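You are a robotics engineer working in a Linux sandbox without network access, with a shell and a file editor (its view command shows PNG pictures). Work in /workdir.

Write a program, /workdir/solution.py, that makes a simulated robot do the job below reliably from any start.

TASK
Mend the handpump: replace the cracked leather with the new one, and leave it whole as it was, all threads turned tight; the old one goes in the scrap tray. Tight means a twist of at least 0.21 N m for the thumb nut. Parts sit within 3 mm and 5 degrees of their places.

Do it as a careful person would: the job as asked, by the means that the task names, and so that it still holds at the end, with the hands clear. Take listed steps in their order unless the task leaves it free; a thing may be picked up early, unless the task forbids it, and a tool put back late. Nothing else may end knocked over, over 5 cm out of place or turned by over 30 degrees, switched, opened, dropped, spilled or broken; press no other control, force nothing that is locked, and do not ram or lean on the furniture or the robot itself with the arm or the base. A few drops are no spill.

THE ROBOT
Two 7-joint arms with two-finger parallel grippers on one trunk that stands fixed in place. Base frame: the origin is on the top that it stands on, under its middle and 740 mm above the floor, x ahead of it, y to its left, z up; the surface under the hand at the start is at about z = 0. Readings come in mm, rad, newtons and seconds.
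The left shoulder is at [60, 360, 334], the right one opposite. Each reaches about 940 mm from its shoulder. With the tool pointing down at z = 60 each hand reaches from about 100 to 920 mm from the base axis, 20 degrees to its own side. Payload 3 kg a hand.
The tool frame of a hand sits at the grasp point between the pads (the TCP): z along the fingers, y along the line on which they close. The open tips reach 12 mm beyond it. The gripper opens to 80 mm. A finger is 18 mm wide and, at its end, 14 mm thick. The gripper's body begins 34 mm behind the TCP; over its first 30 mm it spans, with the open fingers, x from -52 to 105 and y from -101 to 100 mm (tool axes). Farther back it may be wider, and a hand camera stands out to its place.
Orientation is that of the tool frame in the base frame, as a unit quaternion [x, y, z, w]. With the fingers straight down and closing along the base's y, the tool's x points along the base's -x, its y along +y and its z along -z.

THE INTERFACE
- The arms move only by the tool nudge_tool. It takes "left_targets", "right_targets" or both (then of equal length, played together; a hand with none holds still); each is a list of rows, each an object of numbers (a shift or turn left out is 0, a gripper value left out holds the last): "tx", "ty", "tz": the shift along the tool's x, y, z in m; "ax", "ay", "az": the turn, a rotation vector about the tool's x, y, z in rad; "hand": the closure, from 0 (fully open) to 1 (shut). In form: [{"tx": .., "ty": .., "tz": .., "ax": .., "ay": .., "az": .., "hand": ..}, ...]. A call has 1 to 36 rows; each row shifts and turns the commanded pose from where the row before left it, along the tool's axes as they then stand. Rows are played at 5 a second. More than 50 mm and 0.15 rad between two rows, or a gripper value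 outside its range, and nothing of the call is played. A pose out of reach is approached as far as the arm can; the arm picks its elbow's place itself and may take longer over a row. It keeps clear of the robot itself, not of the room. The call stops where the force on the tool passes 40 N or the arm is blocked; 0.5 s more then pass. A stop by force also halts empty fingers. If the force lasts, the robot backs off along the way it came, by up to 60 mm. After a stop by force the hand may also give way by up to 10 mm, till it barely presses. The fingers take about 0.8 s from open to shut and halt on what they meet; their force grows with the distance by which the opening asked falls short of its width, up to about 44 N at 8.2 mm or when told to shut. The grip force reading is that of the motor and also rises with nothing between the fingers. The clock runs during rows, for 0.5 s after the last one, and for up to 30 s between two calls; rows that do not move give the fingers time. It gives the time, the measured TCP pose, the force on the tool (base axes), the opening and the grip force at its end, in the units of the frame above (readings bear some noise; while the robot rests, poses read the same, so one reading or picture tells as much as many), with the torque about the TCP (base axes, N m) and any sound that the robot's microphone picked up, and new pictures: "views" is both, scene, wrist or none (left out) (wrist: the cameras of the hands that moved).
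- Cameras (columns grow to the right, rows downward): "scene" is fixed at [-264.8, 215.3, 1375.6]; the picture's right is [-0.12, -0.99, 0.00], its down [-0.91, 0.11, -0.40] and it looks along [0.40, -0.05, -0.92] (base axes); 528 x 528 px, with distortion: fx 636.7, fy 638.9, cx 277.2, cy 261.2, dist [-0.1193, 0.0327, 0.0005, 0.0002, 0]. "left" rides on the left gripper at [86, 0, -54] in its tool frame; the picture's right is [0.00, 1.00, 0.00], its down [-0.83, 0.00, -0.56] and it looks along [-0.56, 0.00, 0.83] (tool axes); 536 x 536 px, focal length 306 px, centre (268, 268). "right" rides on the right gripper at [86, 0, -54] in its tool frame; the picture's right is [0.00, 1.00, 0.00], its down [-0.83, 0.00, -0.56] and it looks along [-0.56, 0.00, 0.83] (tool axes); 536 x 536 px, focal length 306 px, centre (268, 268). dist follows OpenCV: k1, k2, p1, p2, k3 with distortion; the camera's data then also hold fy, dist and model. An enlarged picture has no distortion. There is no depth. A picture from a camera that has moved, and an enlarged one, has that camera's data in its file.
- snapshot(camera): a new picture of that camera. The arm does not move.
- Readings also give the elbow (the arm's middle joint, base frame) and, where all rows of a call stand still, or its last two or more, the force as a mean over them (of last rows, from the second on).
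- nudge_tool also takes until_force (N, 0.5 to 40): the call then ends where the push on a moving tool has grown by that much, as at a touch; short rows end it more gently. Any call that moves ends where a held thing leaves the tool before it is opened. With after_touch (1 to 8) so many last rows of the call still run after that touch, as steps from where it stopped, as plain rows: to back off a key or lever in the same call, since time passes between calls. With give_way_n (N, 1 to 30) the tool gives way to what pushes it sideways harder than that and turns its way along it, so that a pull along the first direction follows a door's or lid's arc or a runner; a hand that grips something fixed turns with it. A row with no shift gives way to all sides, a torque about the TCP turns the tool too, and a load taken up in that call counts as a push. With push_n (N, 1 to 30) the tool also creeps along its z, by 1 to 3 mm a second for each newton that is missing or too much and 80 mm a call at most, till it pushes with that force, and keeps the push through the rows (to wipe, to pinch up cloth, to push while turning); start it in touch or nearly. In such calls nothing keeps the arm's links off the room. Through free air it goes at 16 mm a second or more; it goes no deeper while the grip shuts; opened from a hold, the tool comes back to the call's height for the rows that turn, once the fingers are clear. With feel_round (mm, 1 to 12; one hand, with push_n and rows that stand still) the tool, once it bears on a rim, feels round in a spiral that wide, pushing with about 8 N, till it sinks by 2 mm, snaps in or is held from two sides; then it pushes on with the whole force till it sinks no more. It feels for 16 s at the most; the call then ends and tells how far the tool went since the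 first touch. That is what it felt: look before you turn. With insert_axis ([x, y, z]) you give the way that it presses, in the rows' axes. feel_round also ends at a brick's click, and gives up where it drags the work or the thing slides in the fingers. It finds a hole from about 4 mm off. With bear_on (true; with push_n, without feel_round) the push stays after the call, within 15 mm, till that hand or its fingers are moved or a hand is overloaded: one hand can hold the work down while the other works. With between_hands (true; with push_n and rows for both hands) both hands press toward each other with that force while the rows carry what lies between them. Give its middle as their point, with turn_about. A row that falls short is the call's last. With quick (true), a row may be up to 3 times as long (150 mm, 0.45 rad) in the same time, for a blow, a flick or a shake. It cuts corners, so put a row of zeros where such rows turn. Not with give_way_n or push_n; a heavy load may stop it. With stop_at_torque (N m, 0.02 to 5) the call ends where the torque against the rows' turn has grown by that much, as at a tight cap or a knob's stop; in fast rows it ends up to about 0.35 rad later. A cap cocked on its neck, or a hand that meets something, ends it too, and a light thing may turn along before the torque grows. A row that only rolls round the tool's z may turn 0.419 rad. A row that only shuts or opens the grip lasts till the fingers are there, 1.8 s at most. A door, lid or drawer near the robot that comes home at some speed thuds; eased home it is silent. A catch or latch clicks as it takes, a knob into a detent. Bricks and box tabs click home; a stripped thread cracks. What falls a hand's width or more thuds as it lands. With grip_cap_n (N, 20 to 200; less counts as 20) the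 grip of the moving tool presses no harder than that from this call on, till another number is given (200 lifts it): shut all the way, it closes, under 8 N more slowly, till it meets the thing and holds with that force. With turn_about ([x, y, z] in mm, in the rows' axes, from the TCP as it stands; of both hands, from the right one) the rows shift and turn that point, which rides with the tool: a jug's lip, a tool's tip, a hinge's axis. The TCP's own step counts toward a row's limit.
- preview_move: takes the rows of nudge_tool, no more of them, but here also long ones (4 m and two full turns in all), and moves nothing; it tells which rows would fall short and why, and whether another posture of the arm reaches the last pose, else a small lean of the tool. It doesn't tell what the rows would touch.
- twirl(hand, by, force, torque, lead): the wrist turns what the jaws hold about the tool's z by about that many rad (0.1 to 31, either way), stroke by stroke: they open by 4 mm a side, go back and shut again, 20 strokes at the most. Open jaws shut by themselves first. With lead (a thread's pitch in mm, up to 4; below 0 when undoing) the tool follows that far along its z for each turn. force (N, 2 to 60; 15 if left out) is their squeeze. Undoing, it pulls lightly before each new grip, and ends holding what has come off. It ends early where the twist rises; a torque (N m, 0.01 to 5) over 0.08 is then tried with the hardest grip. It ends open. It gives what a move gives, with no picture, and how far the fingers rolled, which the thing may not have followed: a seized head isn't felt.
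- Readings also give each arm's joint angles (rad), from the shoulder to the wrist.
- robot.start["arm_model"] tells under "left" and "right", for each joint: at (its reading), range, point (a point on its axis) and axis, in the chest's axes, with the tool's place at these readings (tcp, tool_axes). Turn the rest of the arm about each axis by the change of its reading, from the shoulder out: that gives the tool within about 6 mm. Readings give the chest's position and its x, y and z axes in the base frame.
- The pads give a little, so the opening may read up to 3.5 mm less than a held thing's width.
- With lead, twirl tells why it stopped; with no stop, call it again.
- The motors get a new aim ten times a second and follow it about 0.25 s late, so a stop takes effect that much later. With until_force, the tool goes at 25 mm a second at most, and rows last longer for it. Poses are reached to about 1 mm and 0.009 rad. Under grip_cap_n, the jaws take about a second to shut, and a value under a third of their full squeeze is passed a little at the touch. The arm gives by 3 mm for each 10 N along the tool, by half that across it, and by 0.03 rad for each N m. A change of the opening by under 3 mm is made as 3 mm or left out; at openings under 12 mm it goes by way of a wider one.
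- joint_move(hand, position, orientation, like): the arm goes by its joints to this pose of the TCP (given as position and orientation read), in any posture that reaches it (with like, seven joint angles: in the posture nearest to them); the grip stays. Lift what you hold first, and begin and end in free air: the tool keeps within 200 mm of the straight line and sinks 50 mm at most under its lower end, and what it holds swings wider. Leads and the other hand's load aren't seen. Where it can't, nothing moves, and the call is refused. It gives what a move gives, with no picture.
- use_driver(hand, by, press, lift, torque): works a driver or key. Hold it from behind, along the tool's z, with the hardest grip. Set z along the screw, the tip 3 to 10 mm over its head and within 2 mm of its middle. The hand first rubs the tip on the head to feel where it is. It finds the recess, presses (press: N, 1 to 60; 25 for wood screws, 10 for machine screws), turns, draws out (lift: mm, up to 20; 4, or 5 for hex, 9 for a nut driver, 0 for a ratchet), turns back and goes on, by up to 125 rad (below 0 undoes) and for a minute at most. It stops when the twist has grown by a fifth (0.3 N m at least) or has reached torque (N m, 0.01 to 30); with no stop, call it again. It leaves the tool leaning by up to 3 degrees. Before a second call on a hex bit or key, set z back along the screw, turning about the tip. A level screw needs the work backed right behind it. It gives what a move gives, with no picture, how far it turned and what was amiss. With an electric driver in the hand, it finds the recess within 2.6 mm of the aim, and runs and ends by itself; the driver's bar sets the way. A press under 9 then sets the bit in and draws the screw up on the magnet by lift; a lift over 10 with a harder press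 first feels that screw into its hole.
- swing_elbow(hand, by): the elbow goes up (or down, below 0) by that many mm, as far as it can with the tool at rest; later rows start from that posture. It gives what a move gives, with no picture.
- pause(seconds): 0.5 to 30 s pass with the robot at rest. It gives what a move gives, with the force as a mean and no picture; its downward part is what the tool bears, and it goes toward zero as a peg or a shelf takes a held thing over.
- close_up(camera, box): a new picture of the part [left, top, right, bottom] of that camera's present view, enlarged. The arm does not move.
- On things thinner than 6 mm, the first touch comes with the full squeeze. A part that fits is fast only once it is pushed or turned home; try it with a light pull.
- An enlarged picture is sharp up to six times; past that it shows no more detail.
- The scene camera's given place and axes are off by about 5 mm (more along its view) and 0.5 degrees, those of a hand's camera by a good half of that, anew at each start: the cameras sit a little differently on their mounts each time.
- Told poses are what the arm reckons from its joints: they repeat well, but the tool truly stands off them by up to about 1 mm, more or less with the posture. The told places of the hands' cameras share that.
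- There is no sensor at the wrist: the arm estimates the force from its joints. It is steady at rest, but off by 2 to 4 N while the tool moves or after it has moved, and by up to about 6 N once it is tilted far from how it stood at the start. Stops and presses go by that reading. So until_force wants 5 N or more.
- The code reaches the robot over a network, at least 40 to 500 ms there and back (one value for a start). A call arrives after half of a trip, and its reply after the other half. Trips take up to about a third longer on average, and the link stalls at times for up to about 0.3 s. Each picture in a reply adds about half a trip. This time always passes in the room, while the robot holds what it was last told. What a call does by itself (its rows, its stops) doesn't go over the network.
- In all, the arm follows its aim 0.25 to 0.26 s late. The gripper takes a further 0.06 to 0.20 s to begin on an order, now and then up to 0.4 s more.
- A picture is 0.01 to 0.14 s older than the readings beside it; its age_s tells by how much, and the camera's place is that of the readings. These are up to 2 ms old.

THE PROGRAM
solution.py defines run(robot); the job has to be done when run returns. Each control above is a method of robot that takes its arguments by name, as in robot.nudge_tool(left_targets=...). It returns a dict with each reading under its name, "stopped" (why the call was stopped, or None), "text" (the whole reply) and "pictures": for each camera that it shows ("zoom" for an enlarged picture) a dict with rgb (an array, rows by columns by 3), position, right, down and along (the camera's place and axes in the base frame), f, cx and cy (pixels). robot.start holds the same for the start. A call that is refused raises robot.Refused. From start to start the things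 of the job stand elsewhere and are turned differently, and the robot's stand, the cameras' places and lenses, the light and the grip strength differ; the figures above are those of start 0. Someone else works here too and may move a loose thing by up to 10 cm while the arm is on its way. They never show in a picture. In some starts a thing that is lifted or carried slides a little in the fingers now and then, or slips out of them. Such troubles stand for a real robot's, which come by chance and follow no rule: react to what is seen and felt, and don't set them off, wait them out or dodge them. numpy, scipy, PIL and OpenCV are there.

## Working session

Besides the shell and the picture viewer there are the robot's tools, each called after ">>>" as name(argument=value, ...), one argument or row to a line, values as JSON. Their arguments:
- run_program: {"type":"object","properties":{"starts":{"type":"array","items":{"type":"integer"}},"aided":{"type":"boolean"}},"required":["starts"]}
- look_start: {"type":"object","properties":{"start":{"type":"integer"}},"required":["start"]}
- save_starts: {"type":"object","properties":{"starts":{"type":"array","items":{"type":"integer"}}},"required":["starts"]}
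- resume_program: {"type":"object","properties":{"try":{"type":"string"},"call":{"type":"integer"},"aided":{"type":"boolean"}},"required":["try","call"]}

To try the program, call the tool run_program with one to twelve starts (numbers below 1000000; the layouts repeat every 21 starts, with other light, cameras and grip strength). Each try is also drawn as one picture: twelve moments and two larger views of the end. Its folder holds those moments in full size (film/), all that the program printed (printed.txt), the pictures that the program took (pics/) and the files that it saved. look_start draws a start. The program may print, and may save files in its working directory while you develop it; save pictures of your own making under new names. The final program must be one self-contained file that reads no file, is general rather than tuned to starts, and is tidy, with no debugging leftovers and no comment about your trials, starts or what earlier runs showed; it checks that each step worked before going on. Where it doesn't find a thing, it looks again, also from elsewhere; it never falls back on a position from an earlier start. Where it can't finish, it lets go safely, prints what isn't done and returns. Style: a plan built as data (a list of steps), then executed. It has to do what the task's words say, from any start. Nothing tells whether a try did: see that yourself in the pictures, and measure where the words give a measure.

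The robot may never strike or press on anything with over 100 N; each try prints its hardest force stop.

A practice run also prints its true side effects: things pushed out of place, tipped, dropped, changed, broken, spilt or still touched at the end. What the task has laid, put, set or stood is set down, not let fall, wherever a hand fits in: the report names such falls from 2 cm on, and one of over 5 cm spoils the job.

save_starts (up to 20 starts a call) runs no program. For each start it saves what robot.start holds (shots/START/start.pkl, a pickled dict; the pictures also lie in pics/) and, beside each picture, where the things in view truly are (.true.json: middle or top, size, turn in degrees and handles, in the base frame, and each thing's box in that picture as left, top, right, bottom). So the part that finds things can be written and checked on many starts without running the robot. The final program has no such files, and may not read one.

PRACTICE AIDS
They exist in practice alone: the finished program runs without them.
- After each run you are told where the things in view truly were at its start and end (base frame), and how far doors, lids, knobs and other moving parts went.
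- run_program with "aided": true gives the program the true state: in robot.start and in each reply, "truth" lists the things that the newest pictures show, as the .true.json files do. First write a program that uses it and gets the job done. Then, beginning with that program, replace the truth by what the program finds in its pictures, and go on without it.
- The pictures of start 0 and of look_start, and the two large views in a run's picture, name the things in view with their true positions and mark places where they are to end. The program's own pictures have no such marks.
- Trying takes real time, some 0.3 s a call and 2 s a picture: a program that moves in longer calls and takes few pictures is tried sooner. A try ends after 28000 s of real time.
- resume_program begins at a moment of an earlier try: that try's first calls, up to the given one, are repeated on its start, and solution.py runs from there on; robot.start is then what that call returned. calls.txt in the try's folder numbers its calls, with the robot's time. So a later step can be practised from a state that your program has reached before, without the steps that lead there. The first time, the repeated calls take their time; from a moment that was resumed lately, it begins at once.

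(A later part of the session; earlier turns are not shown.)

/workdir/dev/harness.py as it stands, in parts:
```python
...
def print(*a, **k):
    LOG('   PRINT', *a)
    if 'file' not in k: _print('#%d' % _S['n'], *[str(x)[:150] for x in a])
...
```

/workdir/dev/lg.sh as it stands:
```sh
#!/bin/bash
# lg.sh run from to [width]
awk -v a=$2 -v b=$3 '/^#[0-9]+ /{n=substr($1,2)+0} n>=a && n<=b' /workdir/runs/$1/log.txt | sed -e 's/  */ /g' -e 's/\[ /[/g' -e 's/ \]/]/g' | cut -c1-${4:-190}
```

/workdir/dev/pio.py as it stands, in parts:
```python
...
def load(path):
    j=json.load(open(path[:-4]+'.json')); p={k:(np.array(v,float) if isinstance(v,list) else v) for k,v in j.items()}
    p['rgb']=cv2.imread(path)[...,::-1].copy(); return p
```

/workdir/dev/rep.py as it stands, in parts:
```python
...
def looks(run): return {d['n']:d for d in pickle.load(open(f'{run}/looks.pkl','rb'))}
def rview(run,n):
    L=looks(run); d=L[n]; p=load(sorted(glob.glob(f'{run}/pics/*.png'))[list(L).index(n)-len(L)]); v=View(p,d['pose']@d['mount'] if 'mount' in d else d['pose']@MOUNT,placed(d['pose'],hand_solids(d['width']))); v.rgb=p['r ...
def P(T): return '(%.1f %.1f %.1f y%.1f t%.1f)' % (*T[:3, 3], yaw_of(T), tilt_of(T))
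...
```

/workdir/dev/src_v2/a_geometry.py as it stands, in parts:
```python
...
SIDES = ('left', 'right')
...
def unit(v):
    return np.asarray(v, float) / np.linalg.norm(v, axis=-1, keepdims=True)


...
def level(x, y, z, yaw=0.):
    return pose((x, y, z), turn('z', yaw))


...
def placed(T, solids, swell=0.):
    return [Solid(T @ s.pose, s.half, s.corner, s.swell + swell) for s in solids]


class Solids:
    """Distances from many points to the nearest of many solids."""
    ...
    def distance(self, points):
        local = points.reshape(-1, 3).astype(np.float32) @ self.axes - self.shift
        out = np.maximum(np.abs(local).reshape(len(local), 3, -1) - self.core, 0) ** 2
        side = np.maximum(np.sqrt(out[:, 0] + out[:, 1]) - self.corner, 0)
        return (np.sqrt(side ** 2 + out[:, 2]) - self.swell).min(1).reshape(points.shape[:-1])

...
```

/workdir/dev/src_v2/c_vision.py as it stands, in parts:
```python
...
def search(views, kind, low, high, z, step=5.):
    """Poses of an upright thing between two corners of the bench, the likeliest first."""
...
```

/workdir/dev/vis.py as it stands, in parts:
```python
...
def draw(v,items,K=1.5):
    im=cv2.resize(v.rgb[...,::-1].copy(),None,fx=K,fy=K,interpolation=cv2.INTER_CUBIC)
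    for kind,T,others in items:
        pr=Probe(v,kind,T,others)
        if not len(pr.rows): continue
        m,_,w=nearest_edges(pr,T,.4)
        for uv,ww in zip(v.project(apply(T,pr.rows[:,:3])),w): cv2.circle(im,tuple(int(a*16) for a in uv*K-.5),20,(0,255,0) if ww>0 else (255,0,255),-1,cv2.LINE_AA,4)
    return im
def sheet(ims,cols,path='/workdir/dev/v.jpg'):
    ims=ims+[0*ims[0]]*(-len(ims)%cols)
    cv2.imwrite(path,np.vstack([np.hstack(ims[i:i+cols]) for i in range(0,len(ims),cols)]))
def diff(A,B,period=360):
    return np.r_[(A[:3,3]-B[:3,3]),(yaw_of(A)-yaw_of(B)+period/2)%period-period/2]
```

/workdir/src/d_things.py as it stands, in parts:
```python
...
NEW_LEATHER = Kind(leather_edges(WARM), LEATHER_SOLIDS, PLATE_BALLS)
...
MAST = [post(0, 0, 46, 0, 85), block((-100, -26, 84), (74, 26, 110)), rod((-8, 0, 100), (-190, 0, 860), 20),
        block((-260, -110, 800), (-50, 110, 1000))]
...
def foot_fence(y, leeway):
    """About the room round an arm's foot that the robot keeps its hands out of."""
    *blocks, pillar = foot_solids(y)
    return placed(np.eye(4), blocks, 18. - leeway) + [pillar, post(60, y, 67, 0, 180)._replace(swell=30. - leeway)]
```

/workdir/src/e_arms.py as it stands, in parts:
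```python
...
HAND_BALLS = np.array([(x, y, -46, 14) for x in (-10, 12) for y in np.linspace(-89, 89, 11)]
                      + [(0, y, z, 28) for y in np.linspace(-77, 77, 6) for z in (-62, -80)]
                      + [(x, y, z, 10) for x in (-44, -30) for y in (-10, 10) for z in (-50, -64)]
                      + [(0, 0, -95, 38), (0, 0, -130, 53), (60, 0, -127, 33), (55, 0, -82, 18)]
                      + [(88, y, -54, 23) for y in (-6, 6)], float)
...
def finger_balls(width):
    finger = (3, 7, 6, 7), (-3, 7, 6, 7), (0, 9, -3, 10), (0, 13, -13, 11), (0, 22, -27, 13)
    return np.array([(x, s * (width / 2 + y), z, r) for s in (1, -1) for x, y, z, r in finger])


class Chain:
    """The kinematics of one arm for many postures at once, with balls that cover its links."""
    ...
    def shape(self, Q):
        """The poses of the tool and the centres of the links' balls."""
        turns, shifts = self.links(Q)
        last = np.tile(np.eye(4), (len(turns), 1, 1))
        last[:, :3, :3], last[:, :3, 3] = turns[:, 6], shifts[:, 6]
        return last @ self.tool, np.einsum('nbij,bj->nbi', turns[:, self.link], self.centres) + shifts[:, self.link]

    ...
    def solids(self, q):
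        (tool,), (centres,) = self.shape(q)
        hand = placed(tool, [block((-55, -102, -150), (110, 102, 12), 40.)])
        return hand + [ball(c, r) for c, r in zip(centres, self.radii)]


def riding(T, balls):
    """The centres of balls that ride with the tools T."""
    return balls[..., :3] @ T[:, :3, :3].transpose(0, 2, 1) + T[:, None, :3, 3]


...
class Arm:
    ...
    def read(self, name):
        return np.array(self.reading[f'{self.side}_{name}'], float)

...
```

```bash
cd /workdir; cat > dev/t19.py <<'E'
exec(open('/workdir/dev/rep.py').read())
rows=[]
for f in glob.glob('runs/024_start*/jm.pkl'):
    out,st=pickle.load(open(f,'rb')); ch={s:Chain(st,s) for s in SIDES}; H=np.r_[HAND_BALLS,finger_balls(80)]
    for o in out:
        c=ch[o['side']]; oc=ch['left' if o['side']=='right' else 'right']; L=np.linspace(o['a'],o['b'],30); T,C=c.shape(L); Hc=riding(T,H)
        far=c.link>=4; pts=np.concatenate([C[:,far],Hc],1); r=np.r_[c.radii[far],H[:,3]]; mv=c.link>=1
        allp=np.concatenate([C[:,mv],Hc],1); ar=np.r_[c.radii[mv],H[:,3]]; near=c.link<=1
        g=dict(mast=(Solids(MAST).distance(allp)-ar).min(1),other=(Solids(foot_fence(oc.points[0,1],0)+placed(np.eye(4),oc.solids(o['qo']),13.)).distance(allp)-ar).min(1),
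          foot=(Solids(foot_fence(c.points[0,1],0)).distance(pts)-r).min(1),self=(np.linalg.norm(pts[:,:,None]-C[:,None,near],axis=3)-r[:,None]-c.radii[near]).min((1,2)))
        lim=np.minimum(o['b']-c.low,c.high-o['b']); P3=T[:,:3,3]
        d=unit(P3[-1]-P3[0]); off=np.linalg.norm(np.cross(P3-P3[0],d),axis=1).max()
        dev=None if o['got'] is None else np.abs(o['got']-o['b']).max()
        rows.append(dict(dev=dev,dt=o['dt'],dq=np.abs(o['b']-o['a']).max(),len=np.linalg.norm(np.diff(P3,axis=0),axis=1).sum(),lim=lim.min(),j=lim.argmin(),b=o['b'],got=o['got'],why=o['why'],off=off,sink=min(P3[0,2],P3[-1,2])-P3[:,2].min(),**{k:(v[-1],v.min(),v[0]) for k,v in g.items()}))
print(len(rows),c.low,c.high)
good=[r for r in rows if r['dev'] is not None and r['dev']<.05]
A=np.array([[1,r['dq'],r['len']] for r in good]); y=np.array([r['dt'] for r in good]); w=np.linalg.lstsq(A,y,rcond=None)[0]; print(len(good),w,np.percentile(y-A@w,[5,50,95,99,100]))
def show(r): print('dev %s dt %.1f dq %.1f lim %.2f j%d'%(r['dev'] and round(r['dev'],2),r['dt']-w@[1,r['dq'],r['len']],r['dq'],r['lim'],r['j']),' '.join('%s %.0f/%.0f/%.0f'%(k,*r[k]) for k in ('mast','other','foot','self') if r[k][1]<60),'sink %.0f'%r['sink'],(r['why'] or '')[:30])
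for r in rows:
    if r['dev'] is None or r['dev']>.05 or r['dt']-w@[1,r['dq'],r['len']]>.6: show(r)
for k in ('mast','other','foot','self'): print(k,np.sort([r[k][1] for r in good])[:24].round())
for j in range(7): print(j,np.sort([r['lim'] for r in good if r['j']==j])[:8])
E
OMP_NUM_THREADS=1 python3 dev/t19.py
```

```text
515 [-2.86 -1.73 -2.86  0.1  -2.86 -0.58 -3.65] [2.86 1.73 2.86 3.04 2.86 3.12 2.08]
325 [1.02 1.18 0.  ] [-0.29 -0.03  0.4   0.8   0.94]
dev 0.45 dt -0.2 dq 1.4 lim 0.58 j1 mast 25/25/250 sink 0 
dev 1.08 dt 0.9 dq 0.8 lim 0.34 j1 mast 78/31/46 sink 0 
dev None dt -2.2 dq 0.8 lim 0.55 j5 mast 41/-8/-8 sink 0 it found no way there; nothing
dev 0.73 dt 0.7 dq 0.8 lim 0.57 j3 mast 32/32/124 sink 0 
dev 0.24 dt -0.1 dq 0.7 lim 0.58 j5 mast 44/44/158 sink 0 
dev None dt -2.8 dq 1.3 lim 0.09 j5  sink 0 it found no way there; nothing
dev 0.05 dt 0.1 dq 0.5 lim 0.58 j5 mast 39/39/105 sink 0 
dev 0.13 dt -0.3 dq 0.6 lim 0.74 j1 mast 15/15/45 sink 0 
dev 0.16 dt -0.1 dq 0.6 lim 0.27 j3 mast 186/42/47 sink 0 
dev 0.98 dt 1.1 dq 0.6 lim 0.81 j3 mast 32/32/186 sink 0 
dev 0.16 dt -0.3 dq 0.6 lim 0.62 j5 other 18/18/189 sink 0 
dev None dt -2.4 dq 1.0 lim 0.20 j1 mast 175/46/46 sink 0 it found no way there; nothing
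dev 0.06 dt -0.3 dq 0.6 lim 0.81 j1 mast 43/43/153 sink 0 
dev 0.05 dt -0.1 dq 1.1 lim 0.95 j3 mast 185/29/29 other 25/22/297 sink 0 
dev 0.49 dt 0.0 dq 0.8 lim 0.27 j3 mast 56/35/185 other 234/25/25 self 18/18/186 sink 0 
dev None dt -2.2 dq 0.8 lim 0.98 j5 mast 8/8/38 other 38/38/179 self 223/58/58 sink 16 it found no way there; nothing
dev 0.06 dt -0.2 dq 1.0 lim 0.29 j5 mast 107/37/37 other 60/48/48 sink 23 
dev 1.01 dt -0.2 dq 0.7 lim 0.31 j1 mast 153/19/19 sink 0 
dev 0.66 dt -0.1 dq 0.7 lim 0.58 j1 mast 14/14/167 sink 0 
dev 0.59 dt -0.7 dq 0.7 lim 0.21 j1 mast 305/41/41 sink 0 
dev 0.05 dt -0.2 dq 0.6 lim 0.82 j1 mast 42/11/11 sink 0 
dev 0.13 dt -0.4 dq 0.8 lim 0.08 j5 mast 221/41/41 sink 11 
dev 3.93 dt 4.6 dq 0.5 lim 0.24 j1 mast 329/20/20 sink 0 
dev 0.08 dt -0.2 dq 0.6 lim 0.75 j5 mast 51/23/35 sink 0 
dev None dt -2.2 dq 0.8 lim 0.69 j5 mast 2/2/222 foot 256/57/57 self 186/32/32 sink 0 it found no way there; nothing
dev None dt -2.0 dq 0.7 lim 0.28 j5 mast 27/27/45 other 139/30/30 sink 1 it found no way there; nothing
dev 0.07 dt -0.1 dq 1.0 lim 0.79 j1 mast 39/24/24 other 62/59/144 sink 6 
dev 0.13 dt -0.0 dq 0.7 lim 0.61 j1 mast 37/37/55 sink 0 
dev 0.06 dt -0.3 dq 0.6 lim 0.57 j5 mast 47/45/46 sink 0 
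dev 0.06 dt -0.3 dq 0.6 lim 0.86 j5 mast 41/23/25 sink 0 
dev 0.06 dt -0.0 dq 0.7 lim 0.85 j3 mast 19/19/37 other 76/23/155 sink 0 
dev 0.1 dt 0.0 dq 0.8 lim 0.96 j5 other 44/44/105 sink 0 
dev 0.2 dt -0.0 dq 0.3 lim 1.03 j5 other 26/26/43 sink 0 
dev 0.06 dt -0.2 dq 0.7 lim 0.24 j5 mast 102/17/17 other 99/53/116 sink 3 
dev 0.09 dt -0.4 dq 0.6 lim 0.85 j5 mast 51/51/100 other 29/29/100 sink 0 
dev 0.1 dt -0.1 dq 0.6 lim 0.74 j5 other 21/21/264 sink 0 
dev 0.05 dt 0.0 dq 0.9 lim 0.71 j3 mast 185/23/23 other 18/15/165 sink 0 
dev None dt -2.8 dq 1.3 lim 0.15 j3 other 289/18/18 sink 0 it found no way there; nothing
dev 0.07 dt -0.3 dq 0.6 lim 0.19 j5 other 88/28/28 sink 0 
dev 0.1 dt -0.3 dq 0.4 lim 0.64 j5 other 51/36/88 sink 0 
dev 0.4 dt 0.0 dq 0.5 lim 0.80 j5 mast 47/47/183 other 52/43/51 sink 0 
dev 0.09 dt -0.3 dq 0.6 lim 0.71 j5 mast 106/27/44 other 42/42/283 sink 0 
dev 0.15 dt -0.1 dq 0.8 lim 0.55 j5 mast 6/6/226 sink 0 
dev 0.06 dt -0.2 dq 1.3 lim 0.62 j5 mast 89/6/6 other 48/46/215 sink 0 
dev 0.32 dt -0.2 dq 0.5 lim 0.19 j5 other 123/49/49 sink 0 
dev 0.16 dt -0.3 dq 1.0 lim 0.85 j5 other 14/14/123 sink 0 
dev 0.07 dt -0.2 dq 0.7 lim 1.02 j3 other 35/14/14 sink 0 
dev 0.15 dt -0.1 dq 0.9 lim 0.57 j5 other 49/49/271 sink 0 
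dev 0.1 dt -0.3 dq 0.6 lim 1.03 j3 mast 34/34/169 other 127/36/49 sink 0 
dev 0.1 dt 0.4 dq 0.7 lim 0.33 j3 mast 135/30/35 sink 0 
dev 0.1 dt -0.2 dq 0.6 lim 1.26 j3 other 42/36/44 sink 0 
dev 0.22 dt -0.1 dq 1.0 lim 0.30 j3 mast 56/56/145 other 327/42/42 sink 0 
dev 0.01 dt 0.7 dq 0.5 lim 0.78 j1 mast 39/39/68 sink 11 
dev 0.03 dt 0.6 dq 0.6 lim 0.67 j3 mast 51/38/40 sink 0 
dev 0.05 dt -0.2 dq 0.7 lim 0.57 j5 mast 14/14/55 sink 0 
dev 0.07 dt 0.2 dq 0.6 lim 0.17 j5 mast 36/25/25 sink 0 
dev 0.06 dt -0.1 dq 0.6 lim 0.26 j1 mast 51/13/18 sink 0 
dev 0.07 dt 0.1 dq 0.7 lim 0.58 j1 mast 31/31/53 sink 0 
dev 0.08 dt -0.0 dq 0.7 lim 0.67 j1 mast 28/28/223 sink 0 
dev 0.08 dt 0.2 dq 1.1 lim 0.85 j5 mast 45/16/28 sink 0 
dev 0.43 dt -0.2 dq 0.7 lim 0.18 j1 mast 160/44/44 sink 0 
dev 0.12 dt 0.2 dq 0.7 lim 0.58 j5 mast 32/32/161 sink 0 
dev None dt -2.6 dq 0.9 lim 0.31 j1 mast 408/7/7 sink 0 it found no way there; nothing
dev 2.63 dt 2.2 dq 1.2 lim 0.30 j0 mast 390/25/25 sink 0 
dev 0.06 dt -0.1 dq 0.7 lim 0.78 j3  sink 0 
dev 0.67 dt 0.1 dq 0.6 lim 0.14 j1 mast 41/16/16 sink 0 
dev 0.14 dt 0.1 dq 0.8 lim 0.59 j2 mast 49/46/46 sink 0 
dev 0.07 dt 0.2 dq 0.9 lim 0.57 j3 self 43/24/38 sink 0 
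dev 0.02 dt 0.8 dq 0.5 lim 0.61 j3 self 40/36/36 sink 0 
dev 0.02 dt 0.7 dq 0.7 lim 0.13 j5 self 48/22/40 sink 0 
dev None dt -1.6 dq 0.5 lim 0.32 j5 self 12/12/34 sink 12 it found no way there; nothing
dev None dt -1.7 dq 0.5 lim 0.57 j5 self 19/10/20 sink 0 it found no way there; nothing
dev 0.06 dt 0.1 dq 0.5 lim 0.59 j3 self 34/20/20 sink 6 
dev 0.06 dt -0.0 dq 0.7 lim 0.26 j5 self 108/36/36 sink 0 
dev 0.07 dt 0.1 dq 0.9 lim 0.56 j5 mast 44/44/242 other 57/42/423 self 189/42/42 sink 0 
dev None dt -2.4 dq 0.9 lim 0.18 j3 other 243/34/36 foot 12/12/300 self 4/4/242 sink 0 it found no way there; nothing
dev None dt -1.9 dq 0.6 lim 0.14 j3 foot 23/23/222 self 4/4/196 sink 0 it found no way there; nothing
dev 0.03 dt 0.7 dq 0.4 lim 1.05 j1 mast 26/16/52 sink 0 
dev 0.52 dt -0.1 dq 0.7 lim 0.80 j1 mast 13/13/231 sink 0 
dev None dt -1.8 dq 0.5 lim 0.65 j5 mast 44/44/195 sink 0 it found no way there; nothing
dev 0.0 dt 0.9 dq 0.9 lim 0.32 j3 other 217/20/20 sink 0 
dev 0.03 dt 0.8 dq 0.6 lim 0.96 j3 mast 32/32/186 other 44/44/217 sink 0 
dev 0.34 dt 0.0 dq 0.5 lim 0.76 j1 mast 45/45/105 sink 0 
dev 0.04 dt 0.7 dq 0.6 lim 0.87 j3 mast 45/45/201 sink 0 
dev 0.03 dt 0.9 dq 1.1 lim 0.72 j3 mast 42/42/49 sink 0 
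dev 0.06 dt -0.2 dq 0.6 lim 0.32 j3 mast 190/26/26 sink 0 
dev 0.06 dt -0.2 dq 0.8 lim 0.59 j3 mast 27/25/187 sink 0 
dev None dt -2.4 dq 0.8 lim 0.26 j3 mast 123/16/16 sink 0 it found no way there; nothing
dev 0.07 dt -0.1 dq 1.1 lim 0.33 j3 mast 106/21/21 sink 0 
dev 0.05 dt -0.0 dq 0.9 lim 0.35 j5 mast 186/34/34 sink 1 
dev 1.6 dt 2.2 dq 0.7 lim 0.57 j1 mast 47/32/38 sink 0 
dev 0.06 dt -0.1 dq 0.8 lim 0.30 j5  sink 0 
dev 0.06 dt -0.1 dq 0.7 lim 0.80 j0 mast 21/21/175 sink 0 
dev 0.11 dt 0.1 dq 0.4 lim 0.58 j5 mast 28/20/20 sink 0 
dev 0.1 dt 0.2 dq 0.6 lim 0.35 j5 mast 64/26/26 sink 0 
dev 0.05 dt 0.3 dq 0.8 lim 1.06 j3 mast 39/22/22 sink 0 
dev 0.14 dt 0.3 dq 0.5 lim 0.29 j3 mast 119/45/45 sink 0 
dev 0.11 dt -0.0 dq 1.3 lim 0.14 j5 mast 61/18/18 other 92/41/41 sink 13 
dev 0.06 dt 0.1 dq 0.8 lim 0.70 j5 mast 45/45/61 other 78/39/91 sink 11 
dev 0.14 dt 0.0 dq 0.6 lim 0.71 j5 mast 17/17/46 sink 1 
dev 0.17 dt -0.0 dq 0.5 lim 0.17 j5 mast 182/18/18 sink 0 
dev None dt -2.1 dq 0.7 lim 0.90 j3 mast 4/4/183 sink 0 it found no way there; nothing
dev 0.26 dt -0.1 dq 0.5 lim 0.22 j3 other 194/43/43 sink 0 
dev 0.58 dt -0.1 dq 0.9 lim 0.55 j1 mast 28/28/230 sink 0 
dev 0.05 dt -0.3 dq 1.0 lim 0.28 j5  sink 0 
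dev None dt -2.2 dq 0.8 lim 0.65 j3 mast 44/44/159 sink 0 it found no way there; nothing
dev 0.06 dt -0.1 dq 0.8 lim 0.90 j1 mast 29/29/159 sink 0 
dev 0.05 dt -0.1 dq 0.7 lim 0.57 j1 mast 53/50/53 sink 0 
dev 0.1 dt -0.1 dq 0.6 lim 0.28 j1 mast 211/53/53 sink 0 
dev 0.27 dt -0.0 dq 0.7 lim 0.56 j1 mast 53/53/175 sink 0 
dev 0.29 dt -0.3 dq 0.3 lim 0.66 j1 mast 16/16/61 sink 0 
dev 0.05 dt -0.0 dq 0.8 lim 1.02 j1 mast 43/30/41 sink 0 
dev 0.06 dt -0.4 dq 0.8 lim 0.35 j5 mast 138/47/47 sink 0 
dev 0.1 dt 0.5 dq 1.2 lim 0.14 j3 mast 282/46/46 sink 0 
dev 1.41 dt 0.5 dq 0.6 lim 0.57 j1 mast 20/20/159 sink 0 
dev 0.08 dt 0.5 dq 0.5 lim 0.28 j0 mast 57/10/65 sink 0 
dev 0.06 dt 0.7 dq 1.0 lim 0.98 j3 mast 43/35/55 sink 0 
dev 0.07 dt -0.0 dq 0.4 lim 0.61 j3 mast 12/12/74 sink 0 
dev 0.08 dt -0.3 dq 0.8 lim 0.89 j6 mast 42/10/10 sink 0 
dev 0.05 dt 0.1 dq 0.8 lim 0.22 j3 mast 89/44/44 sink 0 
dev 0.8 dt 0.4 dq 1.0 lim 0.68 j1 mast 41/34/89 sink 0 
dev 0.07 dt 0.1 dq 0.9 lim 0.55 j6 mast 18/4/4 sink 0 
dev 0.07 dt -0.0 dq 0.7 lim 0.32 j3 mast 50/16/18 sink 0 
dev 0.25 dt 0.1 dq 0.6 lim 0.31 j3 mast 226/17/18 sink 0 
dev 0.11 dt 0.0 dq 1.3 lim 1.19 j5 mast 112/50/225 other 30/20/252 sink 0 
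dev 0.14 dt -0.3 dq 0.4 lim 0.29 j5 other 81/10/38 sink 0 
dev 0.14 dt -0.3 dq 0.5 lim 0.29 j5 other 127/15/15 sink 0 
dev None dt -2.4 dq 0.8 lim 0.24 j1 mast 126/5/13 sink 0 it found no way there; nothing
dev 0.19 dt -0.3 dq 1.1 lim 0.61 j1 mast 24/24/142 sink 0 
dev 0.08 dt -0.3 dq 0.3 lim 0.69 j1 mast 26/21/21 sink 0 
dev 0.06 dt -0.2 dq 0.7 lim 0.77 j5 mast 28/18/32 sink 0 
dev 0.22 dt -0.4 dq 0.6 lim 0.16 j5 mast 49/28/33 sink 0 
dev 0.08 dt -0.2 dq 0.4 lim 0.65 j5 other 35/20/20 sink 0 
dev 0.06 dt -0.2 dq 0.3 lim 0.57 j3 mast 35/35/122 sink 0 
dev None dt -1.5 dq 0.4 lim 0.56 j5 mast 2/2/47 sink 0 it found no way there; nothing
dev 0.06 dt -0.3 dq 0.6 lim 0.22 j5 other 54/19/48 sink 0 
dev 1.42 dt 0.5 dq 1.0 lim 0.22 j1 mast 102/42/42 other 400/27/27 sink 0 stopped (right hand): the arm 
dev None dt -1.6 dq 0.4 lim 0.57 j3 self 22/21/35 sink 0 it found no way there; nothing
dev None dt -2.2 dq 0.8 lim 0.10 j1 self 18/18/35 sink 0 it found no way there; nothing
dev 0.11 dt 0.2 dq 0.6 lim 0.55 j3 self 28/26/35 sink 0 
dev None dt -1.9 dq 0.7 lim 0.23 j5 self 46/24/25 sink 0 it found no way there; nothing
dev 0.02 dt 0.9 dq 0.7 lim 0.73 j3 mast 50/50/204 self 149/50/50 sink 0 
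dev 0.05 dt 0.8 dq 0.5 lim 0.65 j1 mast 30/30/54 sink 0 
dev None dt -2.4 dq 1.0 lim 0.16 j1 mast 219/32/32 sink 0 it found no way there; nothing
dev 0.47 dt 0.4 dq 1.3 lim 0.59 j1 mast 37/32/32 sink 0 
dev 0.1 dt -0.0 dq 0.6 lim 0.59 j1 mast 10/10/73 sink 0 
dev 0.06 dt 0.1 dq 0.6 lim 0.79 j3 mast 26/26/108 sink 0 
dev 0.22 dt 0.1 dq 0.4 lim 0.97 j1 mast 50/25/25 sink 0 
dev 0.26 dt -0.2 dq 0.9 lim 0.84 j1 mast 17/17/64 sink 0 
dev 0.05 dt 0.1 dq 0.7 lim 0.85 j1 mast 38/27/27 sink 0 
dev 0.06 dt 0.1 dq 0.7 lim 0.72 j3 mast 34/30/48 sink 0 
dev None dt -2.7 dq 1.1 lim 0.24 j1 mast 140/17/21 sink 0 it found no way there; nothing
dev 0.05 dt 0.2 dq 0.7 lim 0.81 j5 mast 49/16/21 sink 0 
dev None dt -2.1 dq 0.7 lim 0.17 j3 mast 11/5/42 sink 0 it found no way there; nothing
dev 0.06 dt 0.2 dq 1.0 lim 0.23 j5 mast 45/45/49 sink 0 
dev 0.57 dt 0.6 dq 1.1 lim 0.16 j1 mast 41/13/13 self 15/15/79 sink 0 
dev 0.06 dt -0.0 dq 0.6 lim 0.57 j1 mast 21/21/31 sink 0 
dev 1.28 dt 1.3 dq 0.6 lim 0.15 j1 mast 331/9/9 sink 0 
dev None dt -2.2 dq 0.9 lim 0.12 j1 mast 94/35/41 sink 0 it found no way there; nothing
dev None dt -2.0 dq 0.7 lim 0.13 j5 mast 25/24/26 sink 2 it found no way there; nothing
dev 0.11 dt 0.1 dq 0.6 lim 0.82 j5 mast 169/26/26 other 49/23/114 sink 0 
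dev 0.06 dt -0.1 dq 0.9 lim 0.69 j3 mast 29/29/170 other 117/13/49 sink 0 
dev 0.09 dt 0.5 dq 0.8 lim 0.70 j5 mast 47/45/45 sink 0 
dev 0.11 dt 0.2 dq 0.6 lim 0.20 j5 mast 364/48/48 sink 0 
dev None dt -2.2 dq 0.9 lim 0.34 j3 self 5/5/196 sink 27 it found no way there; nothing
dev 0.04 dt 0.6 dq 0.7 lim 0.88 j3 mast 37/37/133 other 393/20/21 sink 0 
dev 0.06 dt 0.7 dq 0.6 lim 0.75 j1 mast 46/43/78 sink 0 
dev 0.06 dt 0.3 dq 0.6 lim 0.56 j5 mast 36/36/147 sink 0 
dev 0.08 dt 0.1 dq 0.8 lim 0.71 j5 mast 20/20/35 sink 0 
dev 0.1 dt 0.0 dq 0.4 lim 0.34 j5 mast 60/28/28 sink 0 
dev 0.32 dt 0.5 dq 0.6 lim 0.76 j1 mast 35/35/69 sink 0 
dev 0.08 dt 0.1 dq 0.7 lim 0.81 j1 mast 43/35/42 sink 0 
dev 0.12 dt -0.1 dq 0.7 lim 0.81 j5 mast 46/46/79 sink 0 
dev 0.47 dt -0.0 dq 0.5 lim 0.65 j1 mast 14/14/68 sink 0 
dev 0.06 dt 0.3 dq 0.8 lim 0.34 j5 mast 132/39/39 sink 0 
dev None dt -1.6 dq 0.4 lim 0.64 j0 mast 50/17/24 sink 0 it found no way there; nothing
dev None dt -1.9 dq 0.6 lim 0.19 j1 mast 46/10/28 sink 0 it found no way there; nothing
dev 0.37 dt -0.2 dq 0.8 lim 0.65 j1 mast 17/17/44 sink 0 
dev None dt -2.1 dq 0.7 lim 0.78 j5 mast 46/45/58 sink 0 it found no way there; nothing
dev 0.42 dt -0.0 dq 0.4 lim 0.73 j5 mast 30/30/58 sink 0 
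dev 0.12 dt 0.2 dq 0.8 lim 0.56 j5 mast 41/41/64 sink 0 
dev 0.05 dt 0.0 dq 0.6 lim 0.88 j1 mast 35/33/61 sink 0 
dev 0.06 dt -0.0 dq 0.8 lim 0.24 j5 mast 20/20/30 sink 0 
dev 0.13 dt 0.0 dq 0.5 lim 0.57 j1 mast 45/13/13 sink 0 
dev 0.15 dt 0.0 dq 0.3 lim 0.55 j5 mast 33/33/51 sink 0 
dev 0.46 dt -0.3 dq 0.7 lim 0.33 j1 mast 32/23/44 sink 0 
dev 0.08 dt 0.1 dq 0.9 lim 0.56 j1 mast 45/32/32 sink 0 
dev 0.07 dt -0.1 dq 0.3 lim 0.64 j1 mast 53/41/41 sink 0 
dev 1.16 dt 0.9 dq 1.0 lim 0.26 j1 mast 102/43/43 sink 0 
dev 0.12 dt 0.1 dq 0.9 lim 0.90 j5 mast 50/50/85 sink 0 
dev 0.09 dt -0.1 dq 0.4 lim 0.62 j5 mast 14/14/38 sink 0 
dev 0.88 dt 0.6 dq 0.8 lim 0.60 j1 mast 38/38/172 sink 0 
dev 0.13 dt 0.1 dq 0.9 lim 0.80 j1 mast 20/20/191 sink 16 
dev 0.38 dt 0.1 dq 0.5 lim 0.60 j5 mast 39/39/40 sink 0 
dev 0.4 dt 0.0 dq 0.4 lim 0.59 j5 mast 18/18/26 sink 0 
dev 0.08 dt 0.2 dq 0.7 lim 0.62 j5 mast 188/41/42 other 30/30/141 sink 0 
dev None dt -1.8 dq 0.5 lim 0.09 j5 other 127/29/29 sink 0 it found no way there; nothing
dev None dt -2.1 dq 0.9 lim 0.33 j5 mast 131/34/34 sink 1 it found no way there; nothing
dev 0.14 dt -0.0 dq 0.7 lim 0.78 j5 other 17/17/264 sink 0 
dev 0.27 dt -0.0 dq 0.7 lim 0.74 j5 other 52/52/219 sink 8 
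dev 0.14 dt 0.1 dq 1.1 lim 0.89 j1 mast 43/40/135 other 189/52/52 sink 0 
dev 1.01 dt 1.3 dq 0.7 lim 0.27 j1 mast 46/14/41 sink 0 stopped (right hand): the arm 
mast [-8. -8.  1.  4.  4.  5.  5.  6.  6.  7.  7.  8. 10. 10. 10. 10. 12. 12. 12. 12. 12. 13. 13. 13.]
other [ 0.  7.  9.  9.  9. 10. 11. 12. 12. 12. 13. 15. 16. 16. 17. 17. 17. 18. 18. 18. 19. 19. 20. 20.]
foot [30. 31. 47. 57. 57. 57. 67. 72. 72. 77. 77. 80. 80. 81. 81. 84. 85. 85. 88. 88. 93. 95. 95. 95.]
self [ 1. 15. 18. 19. 19. 20. 20. 22. 22. 25. 26. 30. 32. 32. 32. 32. 32. 32. 33. 34. 36. 36. 37. 38.]
0 [0.17 0.56 0.73 0.92 0.94]
1 [0.17 0.23 0.27 0.32 0.32 0.34 0.56 0.56]
2 [0.27]
3 [0.08 0.1  0.13 0.14 0.17 0.17 0.18 0.19]
4 [0.71]
5 [0.11 0.12 0.12 0.13 0.14 0.14 0.15 0.16]
6 [0.67]
```

```bash
cd /workdir; cat > dev/t20.py <<'E'
exec(open('/workdir/dev/rep.py').read())
import collections
R=[]
for f in glob.glob('runs/024_start*/jm.pkl'):
    out,st=pickle.load(open(f,'rb')); ch={s:Chain(st,s) for s in SIDES}; H=np.r_[HAND_BALLS,finger_balls(80)]
    for o in out:
        c=ch[o['side']]; oc=ch['left' if o['side']=='right' else 'right']; L=np.linspace(o['a'],o['b'],30)[[-1]]; T,C=c.shape(L); Hc=riding(T,H)
        mv=c.link>=1; p=np.concatenate([C[:,mv],Hc],1)[0]; r=np.r_[c.radii[mv],H[:,3]]; grp=np.r_[np.where(c.link[mv]<=3,0,1),np.full(len(H),2)]
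        G={'mastlow':MAST[:2],'rod':MAST[2:3],'head':MAST[3:],'other':foot_fence(oc.points[0,1],0)+placed(np.eye(4),oc.solids(o['qo']),13.)}
        gs={(k,g):(Solids(v).distance(p)-r)[grp==g].min() for k,v in G.items() for g in range(3)}
        k=min(gs,key=gs.get); dev=9 if o['got'] is None else np.abs(o['got']-o['b']).max()
        R.append((k if gs[k]<60 else 'free',gs[k],dev,o['b'],np.minimum(o['b']-c.low,c.high-o['b']).min(),o['side'],f[5:15]))
for k in sorted({r[0] for r in R},key=str):
    s=''
    for lo,hi in ((0,15),(15,25),(25,35),(35,45),(45,60),(60,999)):
        d=np.array([r[2] for r in R if r[0]==k and lo<=r[1]<hi]); s+=' | %d-: %d/%d/%d'%(lo,(d==9).sum(),((d>.2)&(d<9)).sum(),len(d)) if len(d) else ''
    print(k,s)
print('by |q2|:',[(a,sum(1 for r in R if a<=abs(r[3][1])<a+.2 and .2<r[2]<9),sum(1 for r in R if a<=abs(r[3][1])<a+.2)) for a in np.arange(0,1.8,.2).round(1).tolist()])
print('by q2:',[(a,sum(1 for r in R if a<=r[3][1]<a+.3 and .2<r[2]),sum(1 for r in R if a<=r[3][1]<a+.3)) for a in np.arange(-1.8,1.8,.3).round(1).tolist()])
print('by lim:',[(a,sum(1 for r in R if a<=r[4]<a+.05 and .2<r[2]),sum(1 for r in R if a<=r[4]<a+.05)) for a in np.arange(0.05,.4,.05).round(2).tolist()])
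E
OMP_NUM_THREADS=1 python3 dev/t20.py
```

```text
('head', 0)  | 0-: 0/0/1 | 15-: 0/0/2 | 25-: 0/0/4 | 35-: 0/0/4 | 45-: 0/1/9
('head', 1)  | 0-: 0/1/6 | 15-: 0/2/30 | 25-: 0/2/21 | 35-: 1/1/30 | 45-: 2/4/34
('head', 2)  | 0-: 1/0/7 | 15-: 1/0/6 | 25-: 0/0/10 | 35-: 0/1/8 | 45-: 0/2/3
('other', 1)  | 0-: 0/0/3 | 15-: 0/0/14 | 25-: 0/1/8 | 35-: 0/0/10 | 45-: 0/1/14
('other', 2)  | 0-: 0/0/1 | 15-: 0/0/6 | 25-: 0/0/4 | 35-: 0/0/9
('rod', 0)  | 0-: 0/1/3 | 15-: 0/2/4 | 25-: 0/4/11 | 35-: 2/7/20 | 45-: 1/0/18
('rod', 1)  | 0-: 0/0/1 | 15-: 0/1/5 | 25-: 1/0/10 | 35-: 0/0/6 | 45-: 0/1/5
('rod', 2)  | 0-: 4/1/8 | 15-: 0/0/3 | 25-: 0/0/6 | 35-: 0/0/3 | 45-: 0/0/1
free  | 60-: 19/12/167
by |q2|: [(0.0, 5, 95), (0.2, 2, 74), (0.4, 1, 74), (0.6, 3, 73), (0.8, 6, 84), (1.0, 15, 79), (1.2, 3, 11), (1.4, 10, 23), (1.6, 0, 2)]
by q2: [(-1.8, 11, 13), (-1.5, 11, 23), (-1.2, 22, 120), (-0.9, 15, 115), (-0.6, 5, 107), (-0.3, 6, 81), (0.0, 6, 45), (0.3, 1, 10), (0.6, 0, 1), (0.9, 0, 0), (1.2, 0, 0), (1.5, 0, 0)]
by lim: [(0.05, 3, 5), (0.1, 6, 18), (0.15, 8, 22), (0.2, 8, 39), (0.25, 5, 43), (0.3, 10, 51), (0.35, 0, 0)]
```

```bash
cd /workdir; cat > dev/f.sh <<'E'
#!/bin/bash
/workdir/dev/lg.sh $1 $2 $3 ${4:-165} | grep -v -E 'fit_level|joint [lr]|> arrive|previ|make_safe|PRINT|(snaps|close) [lr] tNone $' | sed -e 's/ tNone//' -e 's/ t[0-9.]* r/ r/' -e 's/\[[0-9.]*s\]$//' -e "s/\['stop.*/STOP/"
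E
chmod +x dev/f.sh; dev/f.sh 023_start6 246 256 | grep -v '!!'; for r in 1 6; do grep -E -B6 '!!|PRINT put the cracked' runs/023_start$r/log.txt >/dev/null; grep -E -B8 'PRINT put the cracked' runs/023_start$r/log.txt | grep -E '^#.*nudge' | sed -e 's/  */ /g' | cut -c1-125 | awk 'NR%4==3||NR%4==0'; done
```

```text
#248 nudge l r1 [297.5 301.9 473.1 -179.73 -31.08] e[-0.37 0.1 -0.04] lag0.04 F[1. -1.4 -1.8] Tz-0.06 w44.4 g0 
 > start_route cracked leather (136.1 -20.0 70.0 y-89.6 t0.0) . -> left End[136.13 -20.03 89.2 -179.58 -38.] End[238.31 288.13 23.2 -207.6 -38.] 
 > examine . cracked leather (136.1 -20.0 70.0 y-89.6 t0.0) -> (137.3 -20.5 70.0 y-89.9 t0.0) share 0.77 n 66 
#253 nudge l r1 [170. -19.4 132.7 -179.6 -38.07] e[0.01 0.38 0.16] lag-0.02 F[0.3 -3.8 -1.9] Tz-0.08 w44.4 g0 
#254 nudge l r11 [136. -20.3 89.3 -179.75 -38.07] e[-0.13 -0.27 0.1] lag-0.17 F[0.9 -2.7 -2.6] Tz-0.03 w44.4 g0 
 > reach_for left cracked leather (136.1 -20.0 70.0 y-89.6 t0.0) [136.13 -20.03 89.2 -179.58 -38.] -> (-12.0 0.3 15.1 y-90.2 t141.9) 
#255 nudge l r2 [136.1 -20.2 89.4 -179.75 -38.07] e[-0.03 -0.17 0.2] lag-0.17 F[0.8 -3. -2.4] Tz-0.04 w20.7 g44 
#256 nudge l r9 [135.8 -20.3 90.5 -179.64 -38.17] e[-0.37 -0.27 -25.7] lag-0.06 F[1.5 -2.3 2.9] Tz0.03 w20.5 g45 STOP
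#228 nudge r t698.9 r2 [185.4 -70.6 89.2 39.78 9.87] e[-0.18 -0.37 -0. ] lag-0.24 F[-1.6 -1.8 -0.2] Tz-0.10 w20.3 g35 
#229 nudge r t700.5 r9 [185.2 -70.6 90.2 39.78 9.87] e[ -0.37 -0.36 -26.01] lag-0.24 F[-1.3 -3. -0.3] Tz-0.36 w20.3 g36 ['sto
#249 nudge r t740.7 r2 [185.5 -70.3 88.8 40.03 10.23] e[-0.08 -0.07 -0.4 ] lag0.01 F[ 0.4 -1.6 0.8] Tz-0.19 w20.3 g36 
#250 nudge r t742.0 r9 [185.5 -70.3 89.3 40.13 10.08] e[ -0.07 -0.06 -26.91] lag0.11 F[ 0.3 -0.4 1.2] Tz-0.21 w20.3 g36 ['sto
#268 nudge r t776.5 r2 [ 185.6 -70.5 88.9 -130.01 -12.18] e[ 0.02 -0.27 -0.3 ] lag-0.03 F[-0.7 -1.5 0.3] Tz-0.07 w20.3 g36 
#269 nudge r t778.1 r9 [ 185.5 -70.8 90.6 -130.16 -12.17] e[ -0.09 -0.58 -25.59] lag-0.18 F[-0.6 -2.2 -0.3] Tz-0.30 w20.3 g36
#255 nudge l t701.5 r2 [ 136.1 -20.2 89.4 -179.75 -38.07] e[-0.03 -0.17 0.2 ] lag-0.17 F[ 0.8 -3. -2.4] Tz-0.04 w20.7 g44 
#256 nudge l t702.8 r9 [ 135.8 -20.3 90.5 -179.64 -38.17] e[ -0.37 -0.27 -25.7 ] lag-0.06 F[ 1.5 -2.3 2.9] Tz0.03 w20.5 g45 [
#273 nudge r t730.2 r2 [ 135.8 -20.1 89.1 -119.77 -12.13] e[-0.33 -0.07 -0.1 ] lag-0.19 F[-2.7 -0.2 -1.1] Tz0.09 w19.1 g45 
#274 nudge r t731.6 r9 [ 135.7 -20.2 94.9 -119.91 -12.09] e[ -0.44 -0.18 -21.29] lag-0.33 F[-0.7 -2.9 2. ] Tz0.25 w19.1 g45 [
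#300 nudge l t777.8 r2 [ 135.9 -19.7 89.1 -179.49 -38.07] e[-0.23 0.33 -0.1 ] lag0.09 F[ 0.2 -2.2 -1.5] Tz-0.04 w20.7 g45 
#301 nudge l t779.0 r9 [ 135.5 -20. 90.5 -179.53 -37.92] e[ -0.67 0.03 -25.7 ] lag0.05 F[ 0.4 -1.5 2.2] Tz-0.14 w20.7 g45 ['s
#318 nudge r t807.5 r2 [ 136.2 -19.9 89.2 -129.64 -11.96] e[ 0.07 0.13 -0. ] lag-0.07 F[-1.9 -0.8 -1. ] Tz0.22 w20.2 g45 
#319 nudge r t808.6 r9 [ 135.8 -19.9 90.7 -129.63 -12.01] e[ -0.34 0.12 -25.49] lag-0.06 F[-4. -4.4 6.9] Tz0.14 w20.2 g45 ['s
#336 nudge r t835.9 r2 [ 136.2 -19.9 89.4 -129.7 -25. ] e[0.07 0.13 0.2 ] lag-0.13 F[-0.9 0.7 0.9] Tz0.29 w20.2 g45 
#337 nudge r t837.1 r9 [ 136. -19.8 91. -129.81 -25.01] e[ -0.15 0.21 -25.22] lag-0.23 F[-0.9 -1. 3.4] Tz0.30 w20.2 g45 ['sto
```

```bash
cd /workdir; for r in 1 2 5 6 9 15 16 18 19; do echo "== $r"; grep -E '(>|!!) (thread_on|set_down).*(leather|pump)|does not come free' runs/023_start$r/log.txt | grep -v -E 'PRINT|set_down .* pump|come free' | sed -e 's/  */ /g' -e 's/\[ /[/' | cut -c1-100 | sed -e 's/-> the.*/FAIL/' -e 's/-> None.*/ok/'; done; dev/f.sh 023_start18 238 268 | grep -v '> see_held'
```

```text
== 1
 > set_down left cracked leather End[184.39 142.98 23.2 146.2 -25. ] ok
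 !! thread_on left new leather End[185.58 -70.23 89.2 -49.98 -0. ] FAIL
 > set_down left new leather End[360. 180. 19.2 -54.26 -13.59] ok
 > thread_on left new leather End[185.58 -70.23 89.2 -89.98 -0. ] ok
 > thread_on right pump End[185.58 -70.23 183. -74.98 -55. ] ok
== 2
 > set_down right cracked leather End[220.31 189.88 23.2 102.43 0. ] ok
 > thread_on left new leather End[185.76 -19.83 89.2 79.73 10. ] ok
 > thread_on right pump End[185.76 -19.83 183. -45.27 -55. ] ok
== 5
 > set_down left cracked leather End[322.11 153.68 23.2 66.2 -0. ] ok
 !! thread_on left new leather End[135.92 -20. 89.2 89.9 10. ] FAIL
 > set_down left new leather End[450. 60. 19.2 59.83 14.25] ok
 !! thread_on left new leather End[135.92 -20. 89.2 89.9 -0. ] FAIL
 > set_down left new leather End[450. 60. 19.2 60.12 -0. ] ok
== 6
== 9
 > set_down right cracked leather End[286.45 223.98 23.2 -69.33 0. ] ok
 > thread_on left new leather End[186.09 30.06 89.2 -89.53 -0. ] ok
 !! thread_on left pump End[186.09 30.06 183. 90.47 -55. ] FAIL
 !! thread_on left pump End[186.09 30.06 183. 90.47 -65. ] FAIL
 !! thread_on left pump End[186.09 30.06 183. 90.47 -55. ] FAIL
 > thread_on left pump End[186.09 30.06 183. 75.47 -48. ] ok
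== 15
 > set_down right cracked leather End[241.08 350.96 23.2 -54.42 10. ] ok
 > thread_on left new leather End[135.98 80.04 89.2 -90.08 10. ] ok
 > thread_on left pump End[135.98 80.04 183. 74.92 -55. ] ok
 > thread_on right pump End[135.98 80.04 183. 74.92 -48. ] ok
 > thread_on left pump End[135.98 80.04 183. -105.08 55. ] ok
== 16
 > set_down right cracked leather End[308.43 333.54 23.2 59.48 0. ] ok
 > set_down left new leather End[210. -180. 19.2 90. 10. ] ok
 !! thread_on left new leather End[135.94 79.74 89.2 -90.45 16. ] FAIL
 > set_down left new leather End[150. -150. 19.2 -30.91 14.91] ok
 !! thread_on left new leather End[135.94 79.74 89.2 -80.45 16. ] FAIL
 > set_down left new leather End[150. -150. 19.2 -20.27 15.97] ok
 !! thread_on right new leather End[135.94 79.74 89.2 -120.45 -38. ] FAIL
 > thread_on left pump End[135.94 79.74 183. 74.55 -55. ] ok
== 18
 > set_down right cracked leather End[364.61 206.6 23.2 -92.57 0. ] ok
 !! thread_on left new leather End[185.73 30.18 89.2 10.3 22. ] FAIL
 > set_down left new leather End[270. -330. 19.2 11.22 15.54] ok
 !! thread_on left new leather End[185.73 30.18 89.2 -69.7 10. ] FAIL
 > set_down left new leather End[270. -330. 19.2 -68.4 2.52] ok
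 !! thread_on left new leather End[185.73 30.18 89.2 -89.7 16. ] FAIL
 > set_down left new leather End[270. -330. 19.2 -60.1 11.68] ok
== 19
 > set_down right cracked leather End[228.58 205. 23.2 -46.24 -12. ] ok
 > thread_on left new leather End[185.9 -69.87 89.2 90.06 16. ] ok
 > thread_on right pump End[185.9 -69.87 183. -74.94 -55. ] ok
 > examine . new leather (184.4 -303.5 0.0 y101.2 t0.0) -> (190.2 -296.5 -0.0 y-78.3 t0.0) share 0.98 n 101 
 > examine . new leather (184.0 30.8 70.0 y-90.8 t0.0) -> (186.8 27.5 70.0 y-89.3 t0.0) share 0.56 n 48 
 > seek new leather . . -> True 
=== step 7 ('new leather',) after call 246
#249 nudge l r1 [297.9 301.9 473. -179.89 -30.92] e[0.15 0.15 -0.05] lag-0.08 F[-1.3 -1.2 -1.3] Tz0.00 w43.7 g0 
 > start_route new leather (185.7 30.2 70.0 y-89.7 t0.0) . -> left End[190.15 -296.49 19.2 21.72 22.] End[185.73 30.18 89.2 10.3 22.] 
 > examine . new leather (190.2 -296.5 -0.0 y-78.3 t0.0) -> (188.2 -297.6 -0.0 y-78.5 t0.0) share 0.95 n 94 
#256 nudge l r1 [206.7 -290.2 69.9 21.62 21.96] e[-0.66 -0.13 -0.34] lag0.10 F[0.9 -1.3 -0.8] Tz0.03 w43.7 g0 
#257 nudge l r11 [188.4 -298. 19.7 21.62 21.96] e[0.21 -0.37 0.46] lag0.10 F[0.4 -0.9 -0.1] Tz-0.01 w43.7 g0 
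 > reach_for left new leather (190.2 -296.5 -0.0 y-78.3 t0.0) [190.15 -296.49 19.2 21.72 22.] -> (7.3 -0.4 18.3 y99.4 t158.0) 
#258 nudge l r2 [188.5 -297.9 19.7 21.47 21.81] e[0.31 -0.27 0.46] lag-0.05 F[0.7 -0.9 -0.2] Tz-0.01 w18.9 g38 
#259 nudge l r9 [188. -297.5 46. 21.58 21.81] e[-0.19 0.13 -0.21] lag0.06 F[-0.6 -1.4 -3.2] Tz0.18 w18.9 g38 
#260 nudge l r1 [190. -296.8 51.5 21.47 21.92] e[-0.14 -0.26 -0.72] lag-0.25 F[0.8 -1.5 -2.8] Tz0.04 w18.9 g38 
#261 nudge l r24 [185.9 29.8 131.2 10.17 21.88] e[0.19 -0.39 -0.04] lag-0.13 F[-0.6 -2. -2.5] Tz0.04 w18.3 g38 
#262 close l new lea[187 30 112] y-89 t0 
 fit see_held 1 (192.8 31.2 126.4 y10.5 t1.7) share 0.47 n 39 moved [7.13 -0.23 -4.28] err [0.26 0.48 0.14 0.28 0.49 0.63]
#263 nudge l r2 [178.8 29. 124. 10.27 20.36] e[0.1 0.28 0.25] lag0.08 F[-0.4 -2.4 -0.5] Tz0.18 w18.3 g38 
#264 snaps l new lea[180 29 105] y-89 t2 
 fit sight_over_studs 1 (186.2 30.1 0.6 y-90.2 t0.0) share 0.88 n 44 moved [0.09 0.5 0.6] err [0.08 0.08 0.14 0.01 0.01 0.07]
 fit sight_over_studs 1 (185.5 33.0 -0.0 y-89.8 t0.0) share 0.60 n 49 moved [-2.84 -0.23 -0.04] err [0.19 0.11 0.28 0.01 0.01 0.08]
 fit see_held 2 (185.9 31.2 119.2 y7.6 t4.4) share 0.40 n 48 moved [0.17 0.66 -0.18] err [0.21 0.17 0.15 0.14 0.41 0.23]
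#266 nudge l r2 [179.1 28.7 123.9 10.15 20.37] e[0.43 -0.01 1.1] lag-0.03 F[-1.8 -2. 3.7] Tz0.12 w18.3 g38 
#267 nudge l r17 [179.3 28.7 123.9 10.25 20.35] e[0.57 -0.02 35.11] lag0.06 F[-0.6 -2.5 0.2] Tz0.12 w18.3 g38 STOP
#268 nudge l r18 [179.3 28.6 123.8 10.24 20.47] e[0.67 -0.15 35.05] lag0.07 F[-0.7 -2.2 -0.4] Tz0.06 w18.3 g38 STOP
```

```bash
cd /workdir; cat >> dev/rep.py <<'E'
def truepose(d,name):
    t=[t for t in d['truth'] or [] if t['name']==name and 'centre' in t]
    if not t: return None
    t=t[0]; off={'brass pump':(0,11,82)}.get(name,(0,0,11))
    return level(*t['centre'],t['yaw'])@level(*(-np.array(off,float)))
E
python3 - <<'E'
exec(open('/workdir/dev/rep.py').read())
ims=[]
def first(s,a):
    L=looks(f'runs/023_start{s}'); ns=[n for n in L if n>=a][:3]; return ns
import re
for s in (18,5,16):
    log=open(f'runs/023_start{s}/log.txt').read()
    i=log.index('!! thread_on'); k=log.rindex('> reach_for',0,i); a=int(re.search(r'#(\d+)',log[k:]).group(1))
    T=None
    for n in first(s,a):
        v=rview(f'runs/023_start{s}',n); T1=truepose(v.d,'new leather'); T=T1 if T1 is not None else T
        ims.append(cv2.resize(draw(v,[(NEW_LEATHER,T,[])] if T is not None else [],1),(430,430))); print(s,n,T1 is not None and P(T1))
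sheet(ims,3)
E
```

```text
18 262 (187.0 30.0 101.0 y-89.0 t0.0)
18 264 (180.0 29.0 94.0 y-89.0 t0.0)
18 265 (180.0 29.0 94.0 y-89.0 t0.0)
5 364 False
5 366 False
5 367 False
16 297 (136.0 79.0 112.0 y-90.0 t0.0)
16 299 (137.0 76.0 107.0 y-91.0 t0.0)
16 300 (137.0 76.0 107.0 y-91.0 t0.0)
```

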